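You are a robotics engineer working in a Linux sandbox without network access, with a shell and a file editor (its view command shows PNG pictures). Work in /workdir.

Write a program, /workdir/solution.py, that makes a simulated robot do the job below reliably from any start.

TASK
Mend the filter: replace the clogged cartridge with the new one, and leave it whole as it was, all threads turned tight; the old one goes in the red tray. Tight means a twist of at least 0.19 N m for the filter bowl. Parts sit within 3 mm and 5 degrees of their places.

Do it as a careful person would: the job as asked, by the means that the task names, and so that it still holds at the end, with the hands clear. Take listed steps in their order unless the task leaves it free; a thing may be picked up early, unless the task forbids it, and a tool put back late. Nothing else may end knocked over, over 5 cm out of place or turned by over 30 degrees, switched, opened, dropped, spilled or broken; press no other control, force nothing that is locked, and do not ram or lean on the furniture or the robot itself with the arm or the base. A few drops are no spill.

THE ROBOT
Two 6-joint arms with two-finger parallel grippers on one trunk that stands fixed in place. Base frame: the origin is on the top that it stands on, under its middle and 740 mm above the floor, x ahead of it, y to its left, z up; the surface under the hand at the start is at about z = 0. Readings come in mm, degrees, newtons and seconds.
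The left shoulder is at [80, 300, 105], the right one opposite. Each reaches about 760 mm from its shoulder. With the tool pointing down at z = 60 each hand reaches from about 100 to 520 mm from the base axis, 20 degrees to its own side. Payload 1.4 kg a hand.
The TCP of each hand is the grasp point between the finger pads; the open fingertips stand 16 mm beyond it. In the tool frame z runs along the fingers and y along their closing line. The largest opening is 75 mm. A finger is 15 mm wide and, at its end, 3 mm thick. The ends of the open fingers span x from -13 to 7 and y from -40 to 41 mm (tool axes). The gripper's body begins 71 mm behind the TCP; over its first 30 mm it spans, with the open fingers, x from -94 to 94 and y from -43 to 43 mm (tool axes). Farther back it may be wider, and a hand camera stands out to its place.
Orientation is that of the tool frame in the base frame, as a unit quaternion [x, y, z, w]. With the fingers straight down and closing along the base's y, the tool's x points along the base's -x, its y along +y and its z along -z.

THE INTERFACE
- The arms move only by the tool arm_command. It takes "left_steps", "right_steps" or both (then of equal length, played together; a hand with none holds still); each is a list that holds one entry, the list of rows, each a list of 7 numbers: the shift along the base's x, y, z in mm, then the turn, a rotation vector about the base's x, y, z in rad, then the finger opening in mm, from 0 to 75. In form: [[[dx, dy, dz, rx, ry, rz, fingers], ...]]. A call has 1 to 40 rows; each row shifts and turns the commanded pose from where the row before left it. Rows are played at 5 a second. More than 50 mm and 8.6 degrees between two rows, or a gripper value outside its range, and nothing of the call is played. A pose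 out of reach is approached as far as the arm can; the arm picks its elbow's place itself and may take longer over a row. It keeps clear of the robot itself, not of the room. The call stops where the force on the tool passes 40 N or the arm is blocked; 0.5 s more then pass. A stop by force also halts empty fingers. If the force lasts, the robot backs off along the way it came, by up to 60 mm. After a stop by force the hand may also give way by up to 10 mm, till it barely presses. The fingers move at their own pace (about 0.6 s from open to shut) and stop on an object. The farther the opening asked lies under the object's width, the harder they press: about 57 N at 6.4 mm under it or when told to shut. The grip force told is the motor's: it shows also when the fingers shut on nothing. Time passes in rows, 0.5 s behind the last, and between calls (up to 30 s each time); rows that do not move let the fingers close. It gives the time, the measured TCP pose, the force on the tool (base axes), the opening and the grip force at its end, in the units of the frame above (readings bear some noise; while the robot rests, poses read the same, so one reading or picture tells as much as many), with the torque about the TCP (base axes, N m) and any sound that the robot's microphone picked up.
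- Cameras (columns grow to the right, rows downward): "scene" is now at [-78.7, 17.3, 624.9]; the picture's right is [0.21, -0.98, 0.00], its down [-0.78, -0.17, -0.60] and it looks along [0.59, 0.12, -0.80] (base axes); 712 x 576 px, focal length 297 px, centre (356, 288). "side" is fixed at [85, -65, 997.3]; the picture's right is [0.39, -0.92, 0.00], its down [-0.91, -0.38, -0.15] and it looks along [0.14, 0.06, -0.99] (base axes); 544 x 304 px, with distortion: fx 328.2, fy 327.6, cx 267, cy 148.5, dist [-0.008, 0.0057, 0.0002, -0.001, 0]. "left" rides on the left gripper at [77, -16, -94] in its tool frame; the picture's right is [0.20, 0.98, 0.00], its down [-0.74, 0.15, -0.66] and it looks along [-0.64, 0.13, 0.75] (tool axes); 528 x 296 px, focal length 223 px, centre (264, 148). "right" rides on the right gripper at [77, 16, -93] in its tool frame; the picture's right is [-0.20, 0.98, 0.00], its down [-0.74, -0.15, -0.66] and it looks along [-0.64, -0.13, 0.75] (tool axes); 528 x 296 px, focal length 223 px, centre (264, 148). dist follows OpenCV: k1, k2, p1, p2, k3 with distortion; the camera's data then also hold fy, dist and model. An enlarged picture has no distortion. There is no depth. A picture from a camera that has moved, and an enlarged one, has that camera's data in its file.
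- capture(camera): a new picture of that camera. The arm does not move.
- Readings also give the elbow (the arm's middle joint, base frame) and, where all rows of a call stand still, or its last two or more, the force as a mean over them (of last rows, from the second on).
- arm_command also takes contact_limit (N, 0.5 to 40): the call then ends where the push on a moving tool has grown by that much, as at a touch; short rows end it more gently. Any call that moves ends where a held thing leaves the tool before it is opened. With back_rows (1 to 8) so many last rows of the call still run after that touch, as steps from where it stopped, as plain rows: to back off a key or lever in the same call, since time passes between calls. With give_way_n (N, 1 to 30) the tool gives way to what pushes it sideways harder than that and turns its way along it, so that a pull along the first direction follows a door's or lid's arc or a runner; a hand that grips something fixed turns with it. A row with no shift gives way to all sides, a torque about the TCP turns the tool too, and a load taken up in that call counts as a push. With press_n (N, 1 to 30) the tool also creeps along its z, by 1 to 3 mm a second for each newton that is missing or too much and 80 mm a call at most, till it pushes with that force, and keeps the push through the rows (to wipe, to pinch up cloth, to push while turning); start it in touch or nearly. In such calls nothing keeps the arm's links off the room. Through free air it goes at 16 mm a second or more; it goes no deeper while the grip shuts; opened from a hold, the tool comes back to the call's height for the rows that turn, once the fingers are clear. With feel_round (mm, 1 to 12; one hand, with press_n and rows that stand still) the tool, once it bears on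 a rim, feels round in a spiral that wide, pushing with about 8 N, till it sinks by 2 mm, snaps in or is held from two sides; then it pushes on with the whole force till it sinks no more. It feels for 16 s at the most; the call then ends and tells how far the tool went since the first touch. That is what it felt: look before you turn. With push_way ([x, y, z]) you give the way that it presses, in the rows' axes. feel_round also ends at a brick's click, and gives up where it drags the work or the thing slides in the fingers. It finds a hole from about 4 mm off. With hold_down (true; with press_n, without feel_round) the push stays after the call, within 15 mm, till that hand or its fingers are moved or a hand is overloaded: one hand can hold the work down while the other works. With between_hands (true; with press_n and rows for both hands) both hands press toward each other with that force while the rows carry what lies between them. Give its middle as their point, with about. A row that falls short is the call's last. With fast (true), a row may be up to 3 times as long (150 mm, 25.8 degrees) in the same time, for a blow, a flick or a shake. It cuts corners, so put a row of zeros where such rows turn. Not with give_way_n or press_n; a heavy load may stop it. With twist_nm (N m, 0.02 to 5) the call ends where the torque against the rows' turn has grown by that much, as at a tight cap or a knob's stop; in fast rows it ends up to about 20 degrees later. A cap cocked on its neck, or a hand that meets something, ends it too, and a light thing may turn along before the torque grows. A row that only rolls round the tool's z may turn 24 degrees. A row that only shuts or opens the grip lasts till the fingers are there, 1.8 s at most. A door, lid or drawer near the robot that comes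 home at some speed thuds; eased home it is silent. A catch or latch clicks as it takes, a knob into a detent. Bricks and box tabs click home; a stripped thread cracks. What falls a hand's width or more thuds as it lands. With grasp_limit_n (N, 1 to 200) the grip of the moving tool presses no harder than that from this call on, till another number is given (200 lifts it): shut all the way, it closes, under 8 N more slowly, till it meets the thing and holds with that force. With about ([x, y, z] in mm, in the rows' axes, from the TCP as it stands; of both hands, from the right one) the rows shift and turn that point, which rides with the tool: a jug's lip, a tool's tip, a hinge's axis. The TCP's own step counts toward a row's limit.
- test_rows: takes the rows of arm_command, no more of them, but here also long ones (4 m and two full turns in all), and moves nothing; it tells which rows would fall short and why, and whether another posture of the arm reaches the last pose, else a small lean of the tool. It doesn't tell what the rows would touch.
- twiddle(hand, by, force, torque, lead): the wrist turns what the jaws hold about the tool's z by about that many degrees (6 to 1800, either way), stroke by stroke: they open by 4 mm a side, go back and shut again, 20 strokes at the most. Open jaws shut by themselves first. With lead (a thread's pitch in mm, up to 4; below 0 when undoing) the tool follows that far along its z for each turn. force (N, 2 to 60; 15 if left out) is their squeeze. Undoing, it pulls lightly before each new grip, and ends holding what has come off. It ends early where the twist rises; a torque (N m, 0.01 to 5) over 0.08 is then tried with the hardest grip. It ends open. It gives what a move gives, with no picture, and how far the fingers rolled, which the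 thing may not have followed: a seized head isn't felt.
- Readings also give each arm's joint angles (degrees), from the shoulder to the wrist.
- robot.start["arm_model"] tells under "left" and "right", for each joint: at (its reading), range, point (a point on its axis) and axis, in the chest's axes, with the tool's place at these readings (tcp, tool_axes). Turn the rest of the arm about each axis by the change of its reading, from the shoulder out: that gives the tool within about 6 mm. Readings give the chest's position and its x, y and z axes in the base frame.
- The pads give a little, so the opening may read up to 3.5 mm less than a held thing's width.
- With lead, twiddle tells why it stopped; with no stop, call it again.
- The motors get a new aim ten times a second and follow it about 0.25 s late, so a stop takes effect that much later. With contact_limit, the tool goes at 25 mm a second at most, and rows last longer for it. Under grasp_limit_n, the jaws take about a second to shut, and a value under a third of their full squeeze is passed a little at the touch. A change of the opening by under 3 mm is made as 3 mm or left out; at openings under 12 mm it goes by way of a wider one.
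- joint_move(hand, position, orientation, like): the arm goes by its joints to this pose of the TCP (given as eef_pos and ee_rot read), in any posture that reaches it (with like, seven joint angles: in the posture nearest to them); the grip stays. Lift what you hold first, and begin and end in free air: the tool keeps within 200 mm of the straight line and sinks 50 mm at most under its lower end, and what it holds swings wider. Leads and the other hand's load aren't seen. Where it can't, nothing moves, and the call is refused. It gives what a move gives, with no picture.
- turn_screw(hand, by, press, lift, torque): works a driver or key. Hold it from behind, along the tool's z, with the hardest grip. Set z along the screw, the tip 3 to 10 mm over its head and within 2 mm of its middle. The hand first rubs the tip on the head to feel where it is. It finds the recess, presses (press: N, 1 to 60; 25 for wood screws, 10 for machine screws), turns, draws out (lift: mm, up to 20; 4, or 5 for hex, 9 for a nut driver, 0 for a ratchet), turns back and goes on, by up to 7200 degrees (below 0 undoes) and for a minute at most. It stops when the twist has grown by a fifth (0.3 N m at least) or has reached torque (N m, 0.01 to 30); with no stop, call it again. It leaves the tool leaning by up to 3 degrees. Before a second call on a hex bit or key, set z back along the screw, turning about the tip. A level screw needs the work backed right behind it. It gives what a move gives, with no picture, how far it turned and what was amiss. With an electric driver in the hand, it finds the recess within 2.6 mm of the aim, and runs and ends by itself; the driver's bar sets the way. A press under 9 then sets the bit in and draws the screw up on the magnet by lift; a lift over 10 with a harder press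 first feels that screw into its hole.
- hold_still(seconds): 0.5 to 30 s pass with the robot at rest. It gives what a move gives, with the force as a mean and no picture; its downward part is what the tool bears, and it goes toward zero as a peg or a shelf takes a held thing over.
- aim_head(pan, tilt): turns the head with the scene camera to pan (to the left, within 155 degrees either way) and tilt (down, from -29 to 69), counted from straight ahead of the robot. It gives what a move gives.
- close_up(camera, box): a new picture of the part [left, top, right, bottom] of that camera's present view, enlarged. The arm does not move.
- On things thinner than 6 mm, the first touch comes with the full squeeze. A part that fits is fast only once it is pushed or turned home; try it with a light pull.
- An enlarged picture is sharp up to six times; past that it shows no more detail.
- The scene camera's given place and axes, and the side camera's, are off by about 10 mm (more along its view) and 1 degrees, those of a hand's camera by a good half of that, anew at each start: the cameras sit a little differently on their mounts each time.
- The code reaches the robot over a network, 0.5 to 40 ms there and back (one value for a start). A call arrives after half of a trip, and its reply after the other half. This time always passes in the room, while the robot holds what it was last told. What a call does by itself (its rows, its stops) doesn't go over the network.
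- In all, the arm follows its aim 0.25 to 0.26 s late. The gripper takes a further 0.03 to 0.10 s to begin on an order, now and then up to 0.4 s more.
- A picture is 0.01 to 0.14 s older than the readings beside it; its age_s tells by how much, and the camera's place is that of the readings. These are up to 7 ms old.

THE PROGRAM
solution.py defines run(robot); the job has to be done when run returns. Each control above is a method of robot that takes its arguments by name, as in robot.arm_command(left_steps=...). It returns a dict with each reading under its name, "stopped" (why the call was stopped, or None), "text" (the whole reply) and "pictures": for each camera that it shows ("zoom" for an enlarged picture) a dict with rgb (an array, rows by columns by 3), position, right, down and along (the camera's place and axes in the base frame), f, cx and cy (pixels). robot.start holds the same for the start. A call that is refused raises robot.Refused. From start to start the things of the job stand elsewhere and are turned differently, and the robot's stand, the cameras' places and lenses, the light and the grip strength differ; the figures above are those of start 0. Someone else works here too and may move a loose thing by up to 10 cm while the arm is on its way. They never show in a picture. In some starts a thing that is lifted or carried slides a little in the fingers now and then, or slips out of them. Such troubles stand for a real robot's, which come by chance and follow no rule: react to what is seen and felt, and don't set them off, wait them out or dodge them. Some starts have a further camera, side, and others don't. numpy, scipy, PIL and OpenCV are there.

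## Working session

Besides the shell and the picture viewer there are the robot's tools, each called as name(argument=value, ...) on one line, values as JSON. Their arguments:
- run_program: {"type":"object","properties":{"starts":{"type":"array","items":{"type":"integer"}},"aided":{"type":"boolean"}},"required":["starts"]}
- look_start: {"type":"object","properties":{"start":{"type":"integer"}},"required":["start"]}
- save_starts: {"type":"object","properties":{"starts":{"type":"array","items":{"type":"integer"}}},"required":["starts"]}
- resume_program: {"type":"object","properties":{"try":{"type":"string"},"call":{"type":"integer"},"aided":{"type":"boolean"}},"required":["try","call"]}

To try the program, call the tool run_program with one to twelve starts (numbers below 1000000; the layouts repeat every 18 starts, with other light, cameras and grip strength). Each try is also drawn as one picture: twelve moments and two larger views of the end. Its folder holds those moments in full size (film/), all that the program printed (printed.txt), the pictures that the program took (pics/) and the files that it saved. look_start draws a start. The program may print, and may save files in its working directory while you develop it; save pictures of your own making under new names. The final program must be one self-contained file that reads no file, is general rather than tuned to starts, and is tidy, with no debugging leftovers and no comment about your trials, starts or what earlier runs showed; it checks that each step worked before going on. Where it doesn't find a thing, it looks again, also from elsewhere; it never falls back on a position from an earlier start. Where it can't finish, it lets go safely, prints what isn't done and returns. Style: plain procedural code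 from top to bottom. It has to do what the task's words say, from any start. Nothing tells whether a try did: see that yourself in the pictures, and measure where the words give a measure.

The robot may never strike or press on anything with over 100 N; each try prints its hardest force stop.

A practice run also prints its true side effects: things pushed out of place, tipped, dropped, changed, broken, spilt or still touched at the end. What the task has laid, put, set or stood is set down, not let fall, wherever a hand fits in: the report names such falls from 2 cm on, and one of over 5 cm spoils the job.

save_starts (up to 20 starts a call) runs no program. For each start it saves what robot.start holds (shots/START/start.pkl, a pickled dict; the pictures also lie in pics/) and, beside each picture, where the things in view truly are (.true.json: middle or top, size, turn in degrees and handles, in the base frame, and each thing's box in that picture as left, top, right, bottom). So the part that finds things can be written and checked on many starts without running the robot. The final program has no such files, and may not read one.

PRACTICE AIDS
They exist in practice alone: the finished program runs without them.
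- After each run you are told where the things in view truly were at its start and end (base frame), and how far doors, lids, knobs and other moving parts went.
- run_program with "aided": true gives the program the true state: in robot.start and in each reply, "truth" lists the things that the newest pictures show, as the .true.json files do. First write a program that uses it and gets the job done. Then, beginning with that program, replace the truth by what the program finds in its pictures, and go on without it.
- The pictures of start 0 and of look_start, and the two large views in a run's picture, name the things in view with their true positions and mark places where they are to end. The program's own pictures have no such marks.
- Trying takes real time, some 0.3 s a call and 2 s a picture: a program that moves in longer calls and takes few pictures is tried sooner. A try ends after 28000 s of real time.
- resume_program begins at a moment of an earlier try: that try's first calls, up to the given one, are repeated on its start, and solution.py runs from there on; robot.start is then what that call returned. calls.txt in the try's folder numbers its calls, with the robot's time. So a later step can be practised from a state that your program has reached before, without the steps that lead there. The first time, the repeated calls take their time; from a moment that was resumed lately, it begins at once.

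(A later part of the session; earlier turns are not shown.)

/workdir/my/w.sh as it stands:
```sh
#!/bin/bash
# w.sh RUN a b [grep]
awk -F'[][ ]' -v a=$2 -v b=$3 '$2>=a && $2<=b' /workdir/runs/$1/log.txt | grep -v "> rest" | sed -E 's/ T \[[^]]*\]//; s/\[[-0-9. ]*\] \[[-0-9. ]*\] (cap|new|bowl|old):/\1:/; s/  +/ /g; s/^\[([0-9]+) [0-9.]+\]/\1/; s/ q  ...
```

```bash
cd /workdir; grep -h -o "would meet[^;]*" runs/*/log.txt | sort | uniq -c; cd my; ./w.sh 045_start320 0 14 . 170; echo; ./w.sh 045_start322 256 345 "bowl|TROUBLE|>" 150
```

```text
     17 would meet the other arm
     14 would meet the robot's body
0 > survey
0 > find_filter
1 observe 1 scene ['head', 'board'] share 0.00 [0. 0. 0.] [0. 0. 0.]
3 > find_filter
4 observe 4 scene ['head', 'board'] share 0.00 [0. 0. 0.] [0. 0. 0.]
6 > find_filter
7 observe 7 scene ['head', 'board'] share 0.00 [0. 0. 0.] [0. 0. 0.]
9 TROUBLE the filter was not found
9 > survey
9 > find_filter
10 observe 10 scene ['head', 'board'] share 1.00 [-15.2 -5.5 -3. ] [ 0.5 -0.1 0.1]
11 observe 11 scene ['head', 'board'] share 0.98 [-2.2 -1.8 -2.3] [ 0.1 -0.3 0. ]
13 > calibrate left
14 observe 14 left ['left'] share 0.99 [-0. -0. -0.] [-0. 0. 0.]
14 observe 14 left ['left'] share 0.99 [-0. -0. -0.] [0. 0. 0.]
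14 observe 14 left ['left'] share 0.99 [-0. -0. -0.] [ 0. 0. -0.]
14 observe 14 left ['left'] share 0.99 [-0. -0. -0.] [-0. 0. 0.]
14 observe 14 left ['left'] share 0.99 [ 0. -0. 0.] [ 0. 0. -0.]

256 > fit_part bowl 66
256 > stand_up bowl
256 > pick bowl 30
260 observe 260 right ['bowl'] share 0.03 bowl: est [ 36.8 -239.4 52.2] tilt 0.6 ERR [78.8 3.6 -0.8] true tilt 0
260 TROUBLE the bowl is not where it was
260 > take_stock
263 > search tray
263 > find_tray scene
265 observe 265 scene ['bowl'] share 0.00 bowl: est [-856.1 -0.2 42.1] tilt 0.1 ERR [-814.1 242.8 -10.9] true tilt 0
265 > search bowl
266 observe 266 scene ['bowl'] share 0.19 bowl: est [ 0.2 -0. 97.5] tilt 0.1 ERR [ 42.2 243. 44.5] true tilt 0
266 observe 266 scene ['bowl'] share 0.21 bowl: est [ 0.2 -0. 102. ] tilt 0.1 ERR [ 42.2 243. 49. ] true tilt 0
266 observe 266 scene ['bowl'] share 0.19 bowl: est [ 0.2 -0. 106.5] tilt 0.1 ERR [ 42.2 243. 53.5] true tilt 0
268 observe 268 scene ['bowl'] share 0.51 bowl: est [ -41. -244.5 52.5] tilt 0.0 ERR [ 1. -1.5 -0.5] true tilt 0
268 observe 268 scene ['bowl'] share 0.17 bowl: est [ -36. -249.5 40. ] tilt 90.0 ERR [ 6. -6.5 -13. ] true tilt 0
268 observe 268 scene ['bowl'] share 0.17 bowl: est [ -31. -254.5 60.5] tilt 45.0 ERR [ 11. -11.5 7.5] true tilt 0
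268 observe 268 scene ['bowl'] share 0.16 bowl: est [ -31. -258.1 40. ] tilt 90.0 ERR [ 11. -15.1 -13. ] true tilt 0
268 observe 268 scene ['bowl'] share 0.17 bowl: est [ -41.1 -240.9 40. ] tilt 90.0 ERR [ 0.9 2.1 -13. ] true tilt 0
268 observe 268 scene ['bowl'] share 0.62 bowl: est [ -38.8 -247.5 52.6] tilt 179.7 ERR [ 3.2 -4.5 -0.4] true tilt 0
268 observe 268 scene ['bowl'] share 0.13 bowl: est [ -36. -249.5 40. ] tilt 90.0 ERR [ 6. -6.5 -13. ] true tilt 0
268 observe 268 scene ['bowl'] share 0.16 bowl: est [ -31. -254.5 60.5] tilt 135.0 ERR [ 11. -11.5 7.5] true tilt 0
268 observe 268 scene ['bowl'] share 0.15 bowl: est [ -31. -258.1 40. ] tilt 90.0 ERR [ 11. -15.1 -13. ] true tilt 0
268 observe 268 scene ['bowl'] share 0.21 bowl: est [ -41.1 -240.9 40. ] tilt 90.0 ERR [ 0.9 2.1 -13. ] true tilt 0
268 observe 268 scene ['bowl'] share 0.32 bowl: est [ -36. -249.5 40. ] tilt 89.9 ERR [ 6. -6.5 -13. ] true tilt 0
268 observe 268 scene ['bowl'] share 0.32 bowl: est [ -38.8 -246.1 45.6] tilt 80.1 ERR [ 3.2 -3.1 -7.4] true tilt 0
268 observe 268 scene ['bowl'] share 0.20 bowl: est [ -38.8 -246.1 45.6] tilt 103.3 ERR [ 3.2 -3.1 -7.4] true tilt 0
268 observe 268 scene ['bowl'] share 0.27 bowl: est [ -43. -241. 54.] tilt 70.2 ERR [-1. 2. 1.] true tilt 0
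268 observe 268 scene ['bowl'] share 0.26 bowl: est [ -43. -241. 54.] tilt 129.1 ERR [-1. 2. 1.] true tilt 0
268 observe 268 scene ['bowl'] share 0.23 bowl: est [ -31. -254.5 60.5] tilt 45.0 ERR [ 11. -11.5 7.5] true tilt 0
268 observe 268 scene ['bowl'] share 0.31 bowl: est [ -30.9 -258.2 40. ] tilt 89.9 ERR [ 11.1 -15.2 -13. ] true tilt 0
268 observe 268 scene ['bowl'] share 0.25 bowl: est [ -33.8 -254.7 45.6] tilt 80.2 ERR [ 8.2 -11.7 -7.4] true tilt 0
268 observe 268 scene ['bowl'] share 0.17 bowl: est [ -33.8 -254.7 45.6] tilt 103.3 ERR [ 8.2 -11.7 -7.4] true tilt 0
268 observe 268 scene ['bowl'] share 0.34 bowl: est [ -38.1 -249.4 54. ] tilt 70.3 ERR [ 3.9 -6.4 1. ] true tilt 0
268 observe 268 scene ['bowl'] share 0.16 bowl: est [ -38.1 -249.4 54. ] tilt 129.5 ERR [ 3.9 -6.4 1. ] true tilt 0
268 observe 268 scene ['bowl'] share 0.31 bowl: est [ -41.1 -240.9 40. ] tilt 89.9 ERR [ 0.9 2.1 -13. ] true tilt 0
268 observe 268 scene ['bowl'] share 0.30 bowl: est [ -43.8 -237.6 45.7] tilt 80.1 ERR [-1.8 5.4 -7.3] true tilt 0
268 observe 268 scene ['bowl'] share 0.26 bowl: est [ -43.8 -237.6 45.7] tilt 103.2 ERR [-1.8 5.4 -7.3] true tilt 0
268 observe 268 scene ['bowl'] share 0.29 bowl: est [ -48. -232.6 54.1] tilt 70.1 ERR [-6. 10.4 1.1] true tilt 0
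268 observe 268 scene ['bowl'] share 0.27 bowl: est [ -48. -232.6 54.1] tilt 128.7 ERR [-6. 10.4 1.1] true tilt 0
268 observe 268 scene ['bowl'] share 0.24 bowl: est [ -36. -249.5 40. ] tilt 90.1 ERR [ 6. -6.5 -13. ] true tilt 0
268 observe 268 scene ['bowl'] share 0.24 bowl: est [ -38.8 -246.1 45.6] tilt 76.7 ERR [ 3.2 -3.1 -7.4] true tilt 0
268 observe 268 scene ['bowl'] share 0.23 bowl: est [ -38.8 -246.1 45.6] tilt 99.9 ERR [ 3.2 -3.1 -7.4] true tilt 0
268 observe 268 scene ['bowl'] share 0.24 bowl: est [ -43. -241. 54.] tilt 50.9 ERR [-1. 2. 1.] true tilt 0
268 observe 268 scene ['bowl'] share 0.30 bowl: est [ -43. -241. 54.] tilt 109.8 ERR [-1. 2. 1.] true tilt 0
268 observe 268 scene ['bowl'] share 0.23 bowl: est [ -31. -254.5 60.5] tilt 135.0 ERR [ 11. -11.5 7.5] true tilt 0
268 observe 268 scene ['bowl'] share 0.23 bowl: est [ -30.9 -258.2 40. ] tilt 90.1 ERR [ 11.1 -15.2 -13. ] true tilt 0
268 observe 268 scene ['bowl'] share 0.23 bowl: est [ -33.8 -254.7 45.6] tilt 76.7 ERR [ 8.2 -11.7 -7.4] true tilt 0
268 observe 268 scene ['bowl'] share 0.24 bowl: est [ -33.8 -254.7 45.6] tilt 99.8 ERR [ 8.2 -11.7 -7.4] true tilt 0
268 observe 268 scene ['bowl'] share 0.24 bowl: est [ -38.1 -249.4 54. ] tilt 50.5 ERR [ 3.9 -6.4 1. ] true tilt 0
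268 observe 268 scene ['bowl'] share 0.33 bowl: est [ -38.1 -249.4 54. ] tilt 109.7 ERR [ 3.9 -6.4 1. ] true tilt 0
268 observe 268 scene ['bowl'] share 0.22 bowl: est [ -41.1 -240.9 40. ] tilt 90.1 ERR [ 0.9 2.1 -13. ] true tilt 0
268 observe 268 scene ['bowl'] share 0.23 bowl: est [ -43.8 -237.6 45.7] tilt 76.8 ERR [-1.8 5.4 -7.3] true tilt 0
268 observe 268 scene ['bowl'] share 0.24 bowl: est [ -43.8 -237.6 45.7] tilt 99.9 ERR [-1.8 5.4 -7.3] true tilt 0
268 observe 268 scene ['bowl'] share 0.23 bowl: est [ -48. -232.6 54.1] tilt 51.3 ERR [-6. 10.4 1.1] true tilt 0
268 observe 268 scene ['bowl'] share 0.25 bowl: est [ -48. -232.6 54.1] tilt 109.9 ERR [-6. 10.4 1.1] true tilt 0
269 observe 269 scene ['bowl'] share 0.08 bowl: est [-31.2 -29.5 61.6] tilt 0.0 ERR [ 10.8 213.5 8.6] true tilt 0
269 observe 269 scene ['bowl'] share 0.23 bowl: est [-41.2 10.5 49.1] tilt 90.0 ERR [ 0.8 253.5 -3.9] true tilt 0
269 observe 269 scene ['bowl'] share 0.05 bowl: est [-31.2 -24.5 69.5] tilt 45.0 ERR [ 10.8 218.5 16.5] true tilt 0
269 observe 269 scene ['bowl'] share 0.23 bowl: est [-41.2 0.5 49.1] tilt 90.0 ERR [ 0.8 243.5 -3.9] true tilt 0
269 observe 269 scene ['bowl'] share 0.22 bowl: est [-41.3 20.5 49.1] tilt 90.0 ERR [ 0.7 263.5 -3.9] true tilt 0
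269 observe 269 scene ['bowl'] share 0.08 bowl: est [-31.2 -29.5 61.6] tilt 180.0 ERR [ 10.8 213.5 8.6] true tilt 0
269 observe 269 scene ['bowl'] share 0.17 bowl: est [-41.2 10.5 49.1] tilt 90.0 ERR [ 0.8 253.5 -3.9] true tilt 0
269 observe 269 scene ['bowl'] share 0.08 bowl: est [-31.2 -24.5 69.5] tilt 135.0 ERR [ 10.8 218.5 16.5] true tilt 0
269 observe 269 scene ['bowl'] share 0.16 bowl: est [-41.2 0.5 49.1] tilt 90.0 ERR [ 0.8 243.5 -3.9] true tilt 0
269 observe 269 scene ['bowl'] share 0.21 bowl: est [-41.3 20.5 49.1] tilt 90.0 ERR [ 0.7 263.5 -3.9] true tilt 0
269 observe 269 scene ['bowl'] share 0.23 bowl: est [-36.7 9.2 40.1] tilt 90.0 ERR [ 5.3 252.2 -12.9] true tilt 0
269 observe 269 scene ['bowl'] share 0.23 bowl: est [-39.5 10. 45.7] tilt 79.0 ERR [ 2.5 253. -7.3] true tilt 0
269 observe 269 scene ['bowl'] share 0.23 bowl: est [-39.5 10. 45.7] tilt 101.6 ERR [ 2.5 253. -7.3] true tilt 0
269 observe 269 scene ['bowl'] share 0.22 bowl: est [-43.7 11.2 54.1] tilt 65.6 ERR [ -1.7 254.2 1.1] true tilt 0
269 observe 269 scene ['bowl'] share 0.23 bowl: est [-43.7 11.2 54.1] tilt 117.6 ERR [ -1.7 254.2 1.1] true tilt 0
269 observe 269 scene ['bowl'] share 0.05 bowl: est [-31.2 -24.5 69.5] tilt 45.0 ERR [ 10.8 218.5 16.5] true tilt 0
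269 observe 269 scene ['bowl'] share 0.23 bowl: est [-36.6 -1. 40.1] tilt 90.0 ERR [ 5.4 242. -12.9] true tilt 0
269 observe 269 scene ['bowl'] share 0.22 bowl: est [-39.5 -0.1 45.7] tilt 79.1 ERR [ 2.5 242.9 -7.3] true tilt 0
269 observe 269 scene ['bowl'] share 0.23 bowl: est [-39.5 -0.1 45.7] tilt 101.6 ERR [ 2.5 242.9 -7.3] true tilt 0
269 observe 269 scene ['bowl'] share 0.22 bowl: est [-43.7 1.3 54.1] tilt 65.8 ERR [ -1.7 244.3 1.1] true tilt 0
269 observe 269 scene ['bowl'] share 0.23 bowl: est [-43.7 1.3 54.1] tilt 117.8 ERR [ -1.7 244.3 1.1] true tilt 0
269 observe 269 scene ['bowl'] share 0.22 bowl: est [-36.8 19.3 40.1] tilt 90.0 ERR [ 5.2 262.3 -12.9] true tilt 0
269 observe 269 scene ['bowl'] share 0.22 bowl: est [-39.6 20. 45.7] tilt 79.0 ERR [ 2.4 263. -7.3] true tilt 0
269 observe 269 scene ['bowl'] share 0.23 bowl: est [-39.6 20. 45.7] tilt 101.6 ERR [ 2.4 263. -7.3] true tilt 0
269 observe 269 scene ['bowl'] share 0.22 bowl: est [-43.8 21.1 54.1] tilt 65.4 ERR [ -1.8 264.1 1.1] true tilt 0
269 observe 269 scene ['bowl'] share 0.23 bowl: est [-43.8 21.1 54.1] tilt 117.4 ERR [ -1.8 264.1 1.1] true tilt 0
269 observe 269 scene ['bowl'] share 0.23 bowl: est [-36.7 9.2 40.1] tilt 90.0 ERR [ 5.3 252.2 -12.9] true tilt 0
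269 observe 269 scene ['bowl'] share 0.22 bowl: est [-39.5 10. 45.7] tilt 78.4 ERR [ 2.5 253. -7.3] true tilt 0
269 observe 269 scene ['bowl'] share 0.22 bowl: est [-39.5 10. 45.7] tilt 101.0 ERR [ 2.5 253. -7.3] true tilt 0
269 observe 269 scene ['bowl'] share 0.23 bowl: est [-43.7 11.2 54.1] tilt 62.4 ERR [ -1.7 254.2 1.1] true tilt 0
269 observe 269 scene ['bowl'] share 0.22 bowl: est [-43.7 11.2 54.1] tilt 114.4 ERR [ -1.7 254.2 1.1] true tilt 0
269 observe 269 scene ['bowl'] share 0.09 bowl: est [-31.2 -24.5 69.5] tilt 135.0 ERR [ 10.8 218.5 16.5] true tilt 0
269 observe 269 scene ['bowl'] share 0.23 bowl: est [-36.6 -1. 40.1] tilt 90.0 ERR [ 5.4 242. -12.9] true tilt 0
269 observe 269 scene ['bowl'] share 0.22 bowl: est [-39.5 -0.1 45.7] tilt 78.4 ERR [ 2.5 242.9 -7.3] true tilt 0
269 observe 269 scene ['bowl'] share 0.22 bowl: est [-39.5 -0.1 45.7] tilt 100.9 ERR [ 2.5 242.9 -7.3] true tilt 0
269 observe 269 scene ['bowl'] share 0.22 bowl: est [-43.7 1.3 54.1] tilt 62.2 ERR [ -1.7 244.3 1.1] true tilt 0
269 observe 269 scene ['bowl'] share 0.20 bowl: est [-43.7 1.3 54.1] tilt 114.2 ERR [ -1.7 244.3 1.1] true tilt 0
269 observe 269 scene ['bowl'] share 0.22 bowl: est [-36.8 19.3 40.1] tilt 90.0 ERR [ 5.2 262.3 -12.9] true tilt 0
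269 observe 269 scene ['bowl'] share 0.22 bowl: est [-39.6 20. 45.7] tilt 78.4 ERR [ 2.4 263. -7.3] true tilt 0
269 observe 269 scene ['bowl'] share 0.22 bowl: est [-39.6 20. 45.7] tilt 101.0 ERR [ 2.4 263. -7.3] true tilt 0
269 observe 269 scene ['bowl'] share 0.22 bowl: est [-43.8 21.1 54.1] tilt 62.6 ERR [ -1.8 264.1 1.1] true tilt 0
269 observe 269 scene ['bowl'] share 0.20 bowl: est [-43.8 21.1 54.1] tilt 114.6 ERR [ -1.8 264.1 1.1] true tilt 0
270 observe 270 scene ['bowl'] share 0.07 bowl: est [-31.2 -34.5 61.6] tilt 0.0 ERR [ 10.8 208.5 8.6] true tilt 0
270 observe 270 scene ['bowl'] share 0.09 bowl: est [-21.2 -34.5 49. ] tilt 90.0 ERR [ 20.8 208.5 -4. ] true tilt 0
270 observe 270 scene ['bowl'] share 0.11 bowl: est [-31.2 -39.5 69.5] tilt 45.0 ERR [ 10.8 203.5 16.5] true tilt 0
270 observe 270 scene ['bowl'] share 0.08 bowl: est [-30.8 -37.2 49. ] tilt 90.0 ERR [ 11.2 205.8 -4. ] true tilt 0
270 observe 270 scene ['bowl'] share 0.08 bowl: est [-11.6 -31.8 49. ] tilt 90.0 ERR [ 30.4 211.2 -4. ] true tilt 0
270 observe 270 scene ['bowl'] share 0.10 bowl: est [-31.2 -34.5 61.6] tilt 180.0 ERR [ 10.8 208.5 8.6] true tilt 0
270 observe 270 scene ['bowl'] share 0.07 bowl: est [-21.2 -34.5 49. ] tilt 90.0 ERR [ 20.8 208.5 -4. ] true tilt 0
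270 observe 270 scene ['bowl'] share 0.08 bowl: est [-31.2 -39.5 69.5] tilt 135.0 ERR [ 10.8 203.5 16.5] true tilt 0
270 observe 270 scene ['bowl'] share 0.09 bowl: est [-30.8 -37.2 49. ] tilt 90.0 ERR [ 11.2 205.8 -4. ] true tilt 0
270 observe 270 scene ['bowl'] share 0.07 bowl: est [-11.6 -31.8 49. ] tilt 90.0 ERR [ 30.4 211.2 -4. ] true tilt 0
270 observe 270 scene ['bowl'] share 0.09 bowl: est [-16.4 -36.6 40. ] tilt 90.1 ERR [ 25.6 206.4 -13. ] true tilt 0
270 observe 270 scene ['bowl'] share 0.08 bowl: est [-19.4 -35.3 45.6] tilt 77.7 ERR [ 22.6 207.7 -7.4] true tilt 0
270 observe 270 scene ['bowl'] share 0.09 bowl: est [-19.4 -35.3 45.6] tilt 100.5 ERR [ 22.6 207.7 -7.4] true tilt 0
270 observe 270 scene ['bowl'] share 0.07 bowl: est [-23.9 -33.4 54. ] tilt 57.8 ERR [ 18.1 209.6 1. ] true tilt 0
270 observe 270 scene ['bowl'] share 0.11 bowl: est [-23.9 -33.4 54. ] tilt 112.0 ERR [ 18.1 209.6 1. ] true tilt 0
270 observe 270 scene ['bowl'] share 0.12 bowl: est [-31.2 -39.5 69.5] tilt 45.0 ERR [ 10.8 203.5 16.5] true tilt 0
270 observe 270 scene ['bowl'] share 0.09 bowl: est [-26.2 -39.3 40. ] tilt 90.1 ERR [ 15.8 203.7 -13. ] true tilt 0
270 observe 270 scene ['bowl'] share 0.08 bowl: est [-29.1 -37.9 45.6] tilt 77.8 ERR [ 12.9 205.1 -7.4] true tilt 0
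270 observe 270 scene ['bowl'] share 0.09 bowl: est [-29.1 -37.9 45.6] tilt 100.5 ERR [ 12.9 205.1 -7.4] true tilt 0
270 observe 270 scene ['bowl'] share 0.07 bowl: est [-33.4 -36. 54.1] tilt 58.1 ERR [ 8.6 207. 1.1] true tilt 0
270 observe 270 scene ['bowl'] share 0.11 bowl: est [-33.4 -36. 54.1] tilt 112.2 ERR [ 8.6 207. 1.1] true tilt 0
270 observe 270 scene ['bowl'] share 0.08 bowl: est [ -6.6 -33.9 40. ] tilt 90.1 ERR [ 35.4 209.1 -13. ] true tilt 0
270 observe 270 scene ['bowl'] share 0.08 bowl: est [ -9.7 -32.6 45.6] tilt 77.7 ERR [ 32.3 210.4 -7.4] true tilt 0
270 observe 270 scene ['bowl'] share 0.09 bowl: est [ -9.7 -32.6 45.6] tilt 100.4 ERR [ 32.3 210.4 -7.4] true tilt 0
270 observe 270 scene ['bowl'] share 0.04 bowl: est [-14.3 -30.7 54. ] tilt 57.5 ERR [ 27.7 212.3 1. ] true tilt 0
270 observe 270 scene ['bowl'] share 0.11 bowl: est [-14.3 -30.7 54. ] tilt 111.9 ERR [ 27.7 212.3 1. ] true tilt 0
270 observe 270 scene ['bowl'] share 0.08 bowl: est [-16.4 -36.6 40. ] tilt 89.9 ERR [ 25.6 206.4 -13. ] true tilt 0
270 observe 270 scene ['bowl'] share 0.09 bowl: est [-19.4 -35.3 45.6] tilt 79.5 ERR [ 22.6 207.7 -7.4] true tilt 0
270 observe 270 scene ['bowl'] share 0.06 bowl: est [-19.4 -35.3 45.6] tilt 102.3 ERR [ 22.6 207.7 -7.4] true tilt 0
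270 observe 270 scene ['bowl'] share 0.09 bowl: est [-23.9 -33.4 54. ] tilt 68.0 ERR [ 18.1 209.6 1. ] true tilt 0
270 observe 270 scene ['bowl'] share 0.07 bowl: est [-23.9 -33.4 54. ] tilt 122.2 ERR [ 18.1 209.6 1. ] true tilt 0
270 observe 270 scene ['bowl'] share 0.08 bowl: est [-31.2 -39.5 69.5] tilt 135.0 ERR [ 10.8 203.5 16.5] true tilt 0
270 observe 270 scene ['bowl'] share 0.09 bowl: est [-26.2 -39.3 40. ] tilt 89.9 ERR [ 15.8 203.7 -13. ] true tilt 0
< truncated lines 152-303 >
...125.1 -96.8 -13.2] true tilt 0
274 observe 274 scene ['bowl'] share 0.07 bowl: est [ 79.1 -335.5 45.4] tilt 80.4 ERR [121.1 -92.5 -7.6] true tilt 0
274 observe 274 scene ['bowl'] share 0.06 bowl: est [ 79.1 -335.5 45.4] tilt 103.7 ERR [121.1 -92.5 -7.6] true tilt 0
274 observe 274 scene ['bowl'] share 0.06 bowl: est [ 73.1 -329. 53.8] tilt 71.4 ERR [115.1 -86. 0.8] true tilt 0
274 observe 274 scene ['bowl'] share 0.11 bowl: est [ 73.1 -329. 53.8] tilt 130.5 ERR [115.1 -86. 0.8] true tilt 0
274 observe 274 scene ['bowl'] share 0.05 bowl: est [ 77.9 -320.9 39.8] tilt 90.0 ERR [119.9 -77.9 -13.2] true tilt 0
274 observe 274 scene ['bowl'] share 0.06 bowl: est [ 74. -316.8 45.4] tilt 80.4 ERR [116. -73.8 -7.6] true tilt 0
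274 observe 274 scene ['bowl'] share 0.04 bowl: est [ 74. -316.8 45.4] tilt 103.6 ERR [116. -73.8 -7.6] true tilt 0
274 observe 274 scene ['bowl'] share 0.08 bowl: est [ 68. -310.6 53.8] tilt 71.2 ERR [110. -67.6 0.8] true tilt 0
274 observe 274 scene ['bowl'] share 0.10 bowl: est [ 68. -310.6 53.8] tilt 129.7 ERR [110. -67.6 0.8] true tilt 0
274 observe 274 scene ['bowl'] share 0.05 bowl: est [ 80.5 -330.4 39.8] tilt 90.0 ERR [122.5 -87.4 -13.2] true tilt 0
274 observe 274 scene ['bowl'] share 0.07 bowl: est [ 76.5 -326.2 45.4] tilt 76.4 ERR [118.5 -83.2 -7.6] true tilt 0
274 observe 274 scene ['bowl'] share 0.06 bowl: est [ 76.5 -326.2 45.4] tilt 99.6 ERR [118.5 -83.2 -7.6] true tilt 0
274 observe 274 scene ['bowl'] share 0.12 bowl: est [ 70.6 -319.8 53.8] tilt 49.9 ERR [112.6 -76.8 0.8] true tilt 0
274 observe 274 scene ['bowl'] share 0.06 bowl: est [ 70.6 -319.8 53.8] tilt 108.7 ERR [112.6 -76.8 0.8] true tilt 0
274 observe 274 scene ['bowl'] share 0.10 bowl: est [ 74. -299.4 48.3] tilt 135.0 ERR [116. -56.4 -4.7] true tilt 0
274 observe 274 scene ['bowl'] share 0.05 bowl: est [ 83.1 -339.8 39.8] tilt 90.0 ERR [125.1 -96.8 -13.2] true tilt 0
274 observe 274 scene ['bowl'] share 0.08 bowl: est [ 79.1 -335.5 45.4] tilt 76.3 ERR [121.1 -92.5 -7.6] true tilt 0
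274 observe 274 scene ['bowl'] share 0.06 bowl: est [ 79.1 -335.5 45.4] tilt 99.6 ERR [121.1 -92.5 -7.6] true tilt 0
274 observe 274 scene ['bowl'] share 0.12 bowl: est [ 73.1 -329. 53.8] tilt 49.5 ERR [115.1 -86. 0.8] true tilt 0
274 observe 274 scene ['bowl'] share 0.06 bowl: est [ 73.1 -329. 53.8] tilt 108.6 ERR [115.1 -86. 0.8] true tilt 0
274 observe 274 scene ['bowl'] share 0.05 bowl: est [ 77.9 -320.9 39.8] tilt 90.0 ERR [119.9 -77.9 -13.2] true tilt 0
274 observe 274 scene ['bowl'] share 0.06 bowl: est [ 74. -316.8 45.4] tilt 76.4 ERR [116. -73.8 -7.6] true tilt 0
274 observe 274 scene ['bowl'] share 0.03 bowl: est [ 74. -316.8 45.4] tilt 99.6 ERR [116. -73.8 -7.6] true tilt 0
274 observe 274 scene ['bowl'] share 0.12 bowl: est [ 68. -310.6 53.8] tilt 50.3 ERR [110. -67.6 0.8] true tilt 0
274 observe 274 scene ['bowl'] share 0.06 bowl: est [ 68. -310.6 53.8] tilt 108.8 ERR [110. -67.6 0.8] true tilt 0
275 observe 275 scene ['bowl'] share 0.11 bowl: est [ 164.1 -369.4 40.2] tilt 0.0 ERR [ 206.1 -126.4 -12.8] true tilt 0
275 observe 275 scene ['bowl'] share 0.06 bowl: est [ 179.1 -394.3 27.6] tilt 90.0 ERR [ 221.1 -151.3 -25.4] true tilt 0
275 observe 275 scene ['bowl'] share 0.09 bowl: est [ 164.1 -364.4 48.1] tilt 45.0 ERR [ 206.1 -121.4 -4.9] true tilt 0
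275 observe 275 scene ['bowl'] share 0.06 bowl: est [ 188.8 -396.9 27.6] tilt 90.0 ERR [ 230.8 -153.9 -25.4] true tilt 0
275 observe 275 scene ['bowl'] share 0.06 bowl: est [ 169.4 -391.8 27.6] tilt 90.0 ERR [ 211.4 -148.8 -25.4] true tilt 0
275 observe 275 scene ['bowl'] share 0.11 bowl: est [ 164.1 -369.4 40.2] tilt 180.0 ERR [ 206.1 -126.4 -12.8] true tilt 0
275 observe 275 scene ['bowl'] share 0.09 bowl: est [ 179.1 -394.3 27.6] tilt 90.0 ERR [ 221.1 -151.3 -25.4] true tilt 0
275 observe 275 scene ['bowl'] share 0.12 bowl: est [ 164.1 -364.4 48.1] tilt 135.0 ERR [ 206.1 -121.4 -4.9] true tilt 0
275 observe 275 scene ['bowl'] share 0.09 bowl: est [ 188.8 -396.9 27.6] tilt 90.0 ERR [ 230.8 -153.9 -25.4] true tilt 0
275 observe 275 scene ['bowl'] share 0.08 bowl: est [ 169.4 -391.8 27.6] tilt 90.0 ERR [ 211.4 -148.8 -25.4] true tilt 0
275 observe 275 scene ['bowl'] share 0.08 bowl: est [ 168.7 -384.2 39.6] tilt 89.9 ERR [ 210.7 -141.2 -13.4] true tilt 0
275 observe 275 scene ['bowl'] share 0.09 bowl: est [ 163.8 -379.4 45.3] tilt 80.6 ERR [ 205.8 -136.4 -7.7] true tilt 0
275 observe 275 scene ['bowl'] share 0.12 bowl: est [ 163.8 -379.4 45.3] tilt 103.9 ERR [ 205.8 -136.4 -7.7] true tilt 0
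275 observe 275 scene ['bowl'] share 0.10 bowl: est [ 156.5 -372.3 53.7] tilt 72.1 ERR [ 198.5 -129.3 0.7] true tilt 0
275 observe 275 scene ['bowl'] share 0.09 bowl: est [ 156.5 -372.3 53.7] tilt 131.6 ERR [ 198.5 -129.3 0.7] true tilt 0
275 observe 275 scene ['bowl'] share 0.14 bowl: est [ 164.1 -364.4 48.1] tilt 45.0 ERR [ 206.1 -121.4 -4.9] true tilt 0
275 observe 275 scene ['bowl'] share 0.08 bowl: est [ 178.2 -386.6 39.6] tilt 89.9 ERR [ 220.2 -143.6 -13.4] true tilt 0
275 observe 275 scene ['bowl'] share 0.09 bowl: est [ 173.2 -381.9 45.2] tilt 80.6 ERR [ 215.2 -138.9 -7.8] true tilt 0
275 observe 275 scene ['bowl'] share 0.12 bowl: est [ 173.2 -381.9 45.2] tilt 104.0 ERR [ 215.2 -138.9 -7.8] true tilt 0
275 observe 275 scene ['bowl'] share 0.09 bowl: est [ 165.8 -374.7 53.7] tilt 72.2 ERR [ 207.8 -131.7 0.7] true tilt 0
275 observe 275 scene ['bowl'] share 0.10 bowl: est [ 165.8 -374.7 53.7] tilt 132.0 ERR [ 207.8 -131.7 0.7] true tilt 0
275 observe 275 scene ['bowl'] share 0.08 bowl: est [ 159.2 -381.7 39.7] tilt 89.9 ERR [ 201.2 -138.7 -13.3] true tilt 0
275 observe 275 scene ['bowl'] share 0.08 bowl: est [ 154.4 -376.9 45.3] tilt 80.6 ERR [ 196.4 -133.9 -7.7] true tilt 0
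275 observe 275 scene ['bowl'] share 0.10 bowl: est [ 154.4 -376.9 45.3] tilt 103.9 ERR [ 196.4 -133.9 -7.7] true tilt 0
275 observe 275 scene ['bowl'] share 0.12 bowl: est [ 147.3 -369.9 53.7] tilt 72.0 ERR [ 189.3 -126.9 0.7] true tilt 0
275 observe 275 scene ['bowl'] share 0.09 bowl: est [ 147.3 -369.9 53.7] tilt 131.2 ERR [ 189.3 -126.9 0.7] true tilt 0
275 observe 275 scene ['bowl'] share 0.10 bowl: est [ 168.7 -384.2 39.6] tilt 90.1 ERR [ 210.7 -141.2 -13.4] true tilt 0
275 observe 275 scene ['bowl'] share 0.11 bowl: est [ 163.8 -379.4 45.3] tilt 76.1 ERR [ 205.8 -136.4 -7.7] true tilt 0
275 observe 275 scene ['bowl'] share 0.09 bowl: est [ 163.8 -379.4 45.3] tilt 99.4 ERR [ 205.8 -136.4 -7.7] true tilt 0
275 observe 275 scene ['bowl'] share 0.10 bowl: est [ 156.5 -372.3 53.7] tilt 48.4 ERR [ 198.5 -129.3 0.7] true tilt 0
275 observe 275 scene ['bowl'] share 0.10 bowl: est [ 156.5 -372.3 53.7] tilt 107.9 ERR [ 198.5 -129.3 0.7] true tilt 0
275 observe 275 scene ['bowl'] share 0.12 bowl: est [ 164.1 -364.4 48.1] tilt 135.0 ERR [ 206.1 -121.4 -4.9] true tilt 0
275 observe 275 scene ['bowl'] share 0.08 bowl: est [ 178.2 -386.6 39.6] tilt 90.1 ERR [ 220.2 -143.6 -13.4] true tilt 0
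275 observe 275 scene ['bowl'] share 0.08 bowl: est [ 173.2 -381.9 45.2] tilt 76.0 ERR [ 215.2 -138.9 -7.8] true tilt 0
275 observe 275 scene ['bowl'] share 0.09 bowl: est [ 173.2 -381.9 45.2] tilt 99.4 ERR [ 215.2 -138.9 -7.8] true tilt 0
275 observe 275 scene ['bowl'] share 0.09 bowl: est [ 165.8 -374.7 53.7] tilt 48.0 ERR [ 207.8 -131.7 0.7] true tilt 0
275 observe 275 scene ['bowl'] share 0.09 bowl: est [ 165.8 -374.7 53.7] tilt 107.8 ERR [ 207.8 -131.7 0.7] true tilt 0
275 observe 275 scene ['bowl'] share 0.06 bowl: est [ 159.2 -381.7 39.7] tilt 90.1 ERR [ 201.2 -138.7 -13.3] true tilt 0
275 observe 275 scene ['bowl'] share 0.09 bowl: est [ 154.4 -376.9 45.3] tilt 76.1 ERR [ 196.4 -133.9 -7.7] true tilt 0
275 observe 275 scene ['bowl'] share 0.08 bowl: est [ 154.4 -376.9 45.3] tilt 99.4 ERR [ 196.4 -133.9 -7.7] true tilt 0
275 observe 275 scene ['bowl'] share 0.09 bowl: est [ 147.3 -369.9 53.7] tilt 48.8 ERR [ 189.3 -126.9 0.7] true tilt 0
275 observe 275 scene ['bowl'] share 0.11 bowl: est [ 147.3 -369.9 53.7] tilt 108.0 ERR [ 189.3 -126.9 0.7] true tilt 0
281 > fit_part bowl 66
281 > stand_up bowl
281 > pick bowl 50
285 observe 285 right ['bowl'] share 0.49 bowl: est [ -41. -240.2 52.3] tilt 179.6 ERR [ 1. 2.8 -0.7] true tilt 0
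290 > meet right bowl
291 observe 291 right ['bowl'] share 0.46 bowl: est [ -40.4 -240.9 102.3] tilt 178.2 ERR [2.6 1.1 2.3] true tilt 0
291 observe 291 right ['bowl'] share 0.57 bowl: est [ -40.7 -240.8 108.3] tilt 176.4 ERR [2.3 1.2 8.3] true tilt 0
295 observe 295 right ['bowl'] share 0.63 bowl: est [ 41.1 112.3 214.1] tilt 91.5 ERR [ 3.1 -5.7 4.1] true tilt 87
299 observe 299 left ['bowl'] share 0.68 bowl: est [ 42.3 111.9 213.6] tilt 92.0 ERR [ 4.3 -6.1 3.6] true tilt 87
302 observe 302 left ['bowl'] share 0.60 bowl: est [ 42.8 111.9 213.2] tilt 92.2 ERR [ 4.8 -6.1 2.2] true tilt 87
307 > park bowl
307 > set_down bowl board
311 observe 311 left ['bowl'] share 0.58 bowl: est [126.1 105.9 87.9] tilt 4.2 ERR [ 2.1 -3.1 -7.1] true tilt 179
311 observe 311 left ['bowl'] share 0.59 bowl: est [125.9 106. 88.4] tilt 4.5 ERR [ 1.9 -3. -6.6] true tilt 179
319 observe 319 left ['bowl'] share 0.57 bowl: est [119.2 107.6 53. ] tilt 0.4 ERR [ 1.2 -3.4 0. ] true tilt 180
319 > pick bowl 30
324 observe 324 right ['bowl'] share 0.41 bowl: est [119.2 107.6 53. ] tilt 0.4 ERR [ 1.2 -3.4 0. ] true tilt 180
324 TROUBLE the bowl is not where it was
324 > take_stock
327 > search tray
327 > find_tray scene
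329 observe 329 scene ['bowl'] share 0.00 bowl: est [-856.2 -1. 42.3] tilt 0.1 ERR [-974.2 -112. -10.7] true tilt 180
329 > search bowl
330 observe 330 scene ['bowl'] share 0.12 bowl: est [ 0.2 -0. 97.5] tilt 0.1 ERR [-117.8 -111. 44.5] true tilt 180
330 observe 330 scene ['bowl'] share 0.18 bowl: est [ 0.2 -0. 102. ] tilt 0.1 ERR [-117.8 -111. 49. ] true tilt 180
330 observe 330 scene ['bowl'] share 0.20 bowl: est [ 0.2 -0. 106.5] tilt 0.1 ERR [-117.8 -111. 53.5] true tilt 180
332 observe 332 scene ['bowl'] share 0.57 bowl: est [123.5 110.7 52.3] tilt 0.0 ERR [ 5.5 -0.3 -0.7] true tilt 180
332 observe 332 scene ['bowl'] share 0.33 bowl: est [133.5 110.7 39.7] tilt 90.0 ERR [ 15.5 -0.3 -13.3] true tilt 180
332 observe 332 scene ['bowl'] share 0.24 bowl: est [108.5 110.7 60.2] tilt 45.0 ERR [-9.5 -0.3 7.2] true tilt 180
332 observe 332 scene ['bowl'] share 0.32 bowl: est [123.5 110.6 39.7] tilt 90.0 ERR [ 5.5 -0.4 -13.3] true tilt 180
332 observe 332 scene ['bowl'] share 0.29 bowl: est [143.5 110.8 39.7] tilt 90.0 ERR [ 25.5 -0.2 -13.3] true tilt 180
332 observe 332 scene ['bowl'] share 0.74 bowl: est [119.4 111.5 52. ] tilt 179.6 ERR [ 1.4 0.5 -1. ] true tilt 180
332 observe 332 scene ['bowl'] share 0.24 bowl: est [133.5 110.7 39.7] tilt 90.0 ERR [ 15.5 -0.3 -13.3] true tilt 180
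332 observe 332 scene ['bowl'] share 0.28 bowl: est [108.5 110.7 60.2] tilt 135.0 ERR [-9.5 -0.3 7.2] true tilt 180
332 observe 332 scene ['bowl'] share 0.28 bowl: est [123.5 110.6 39.7] tilt 90.0 ERR [ 5.5 -0.4 -13.3] true tilt 180
332 observe 332 scene ['bowl'] share 0.31 bowl: est [143.5 110.8 39.7] tilt 90.0 ERR [ 25.5 -0.2 -13.3] true tilt 180
332 observe 332 scene ['bowl'] share 0.36 bowl: est [133.5 110.8 39.7] tilt 90.1 ERR [ 15.5 -0.2 -13.3] true tilt 180
332 observe 332 scene ['bowl'] share 0.25 bowl: est [129. 110.6 45.4] tilt 76.7 ERR [11. -0.4 -7.6] true tilt 180
332 observe 332 scene ['bowl'] share 0.33 bowl: est [129. 110.6 45.4] tilt 99.9 ERR [11. -0.4 -7.6] true tilt 180
332 observe 332 scene ['bowl'] share 0.31 bowl: est [122.3 110.3 53.8] tilt 50.3 ERR [ 4.3 -0.7 0.8] true tilt 180
332 observe 332 scene ['bowl'] share 0.30 bowl: est [122.3 110.3 53.8] tilt 109.7 ERR [ 4.3 -0.7 0.8] true tilt 180
332 observe 332 scene ['bowl'] share 0.26 bowl: est [108.5 110.7 60.2] tilt 45.0 ERR [-9.5 -0.3 7.2] true tilt 180
332 observe 332 scene ['bowl'] share 0.33 bowl: est [123.5 110.7 39.8] tilt 90.1 ERR [ 5.5 -0.3 -13.2] true tilt 180
332 observe 332 scene ['bowl'] share 0.27 bowl: est [119.1 110.5 45.4] tilt 76.8 ERR [ 1.1 -0.5 -7.6] true tilt 180
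332 observe 332 scene ['bowl'] share 0.32 bowl: est [119.1 110.5 45.4] tilt 99.9 ERR [ 1.1 -0.5 -7.6] true tilt 180
332 observe 332 scene ['bowl'] share 0.31 bowl: est [112.5 110.2 53.8] tilt 50.7 ERR [-5.5 -0.8 0.8] true tilt 180
332 observe 332 scene ['bowl'] share 0.29 bowl: est [112.5 110.2 53.8] tilt 109.8 ERR [-5.5 -0.8 0.8] true tilt 180
332 observe 332 scene ['bowl'] share 0.35 bowl: est [143.5 110.8 39.7] tilt 90.1 ERR [ 25.5 -0.2 -13.3] true tilt 180
332 observe 332 scene ['bowl'] share 0.29 bowl: est [138.9 110.6 45.3] tilt 76.7 ERR [20.9 -0.4 -7.7] true tilt 180
332 observe 332 scene ['bowl'] share 0.35 bowl: est [138.9 110.6 45.3] tilt 99.8 ERR [20.9 -0.4 -7.7] true tilt 180
332 observe 332 scene ['bowl'] share 0.33 bowl: est [132. 110.3 53.7] tilt 49.8 ERR [14. -0.7 0.7] true tilt 180
332 observe 332 scene ['bowl'] share 0.31 bowl: est [132. 110.3 53.7] tilt 109.6 ERR [14. -0.7 0.7] true tilt 180
332 observe 332 scene ['bowl'] share 0.33 bowl: est [133.5 110.8 39.7] tilt 89.9 ERR [ 15.5 -0.2 -13.3] true tilt 180
332 observe 332 scene ['bowl'] share 0.34 bowl: est [129. 110.6 45.4] tilt 80.1 ERR [11. -0.4 -7.6] true tilt 180
332 observe 332 scene ['bowl'] share 0.35 bowl: est [129. 110.6 45.4] tilt 103.3 ERR [11. -0.4 -7.6] true tilt 180
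332 observe 332 scene ['bowl'] share 0.35 bowl: est [122.3 110.3 53.8] tilt 70.3 ERR [ 4.3 -0.7 0.8] true tilt 180
332 observe 332 scene ['bowl'] share 0.34 bowl: est [122.3 110.3 53.8] tilt 129.7 ERR [ 4.3 -0.7 0.8] true tilt 180
332 observe 332 scene ['bowl'] share 0.28 bowl: est [108.5 110.7 60.2] tilt 135.0 ERR [-9.5 -0.3 7.2] true tilt 180
332 observe 332 scene ['bowl'] share 0.28 bowl: est [123.5 110.7 39.8] tilt 89.9 ERR [ 5.5 -0.3 -13.2] true tilt 180
332 observe 332 scene ['bowl'] share 0.36 bowl: est [119.1 110.5 45.4] tilt 80.1 ERR [ 1.1 -0.5 -7.6] true tilt 180
332 observe 332 scene ['bowl'] share 0.27 bowl: est [119.1 110.5 45.4] tilt 103.2 ERR [ 1.1 -0.5 -7.6] true tilt 180
332 observe 332 scene ['bowl'] share 0.35 bowl: est [112.5 110.2 53.8] tilt 70.2 ERR [-5.5 -0.8 0.8] true tilt 180
332 observe 332 scene ['bowl'] share 0.40 bowl: est [112.5 110.2 53.8] tilt 129.3 ERR [-5.5 -0.8 0.8] true tilt 180
332 observe 332 scene ['bowl'] share 0.39 bowl: est [143.5 110.8 39.7] tilt 89.9 ERR [ 25.5 -0.2 -13.3] true tilt 180
332 observe 332 scene ['bowl'] share 0.36 bowl: est [138.9 110.6 45.3] tilt 80.2 ERR [20.9 -0.4 -7.7] true tilt 180
332 observe 332 scene ['bowl'] share 0.35 bowl: est [138.9 110.6 45.3] tilt 103.3 ERR [20.9 -0.4 -7.7] true tilt 180
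332 observe 332 scene ['bowl'] share 0.33 bowl: est [132. 110.3 53.7] tilt 70.4 ERR [14. -0.7 0.7] true tilt 180
332 observe 332 scene ['bowl'] share 0.40 bowl: est [132. 110.3 53.7] tilt 130.2 ERR [14. -0.7 0.7] true tilt 180
338 > fit_part bowl 66
338 > stand_up bowl
338 > pick bowl 50
342 observe 342 left ['bowl'] share 0.76 bowl: est [118.7 108.9 51.8] tilt 179.7 ERR [ 0.7 -2.1 -1.2] true tilt 180
```

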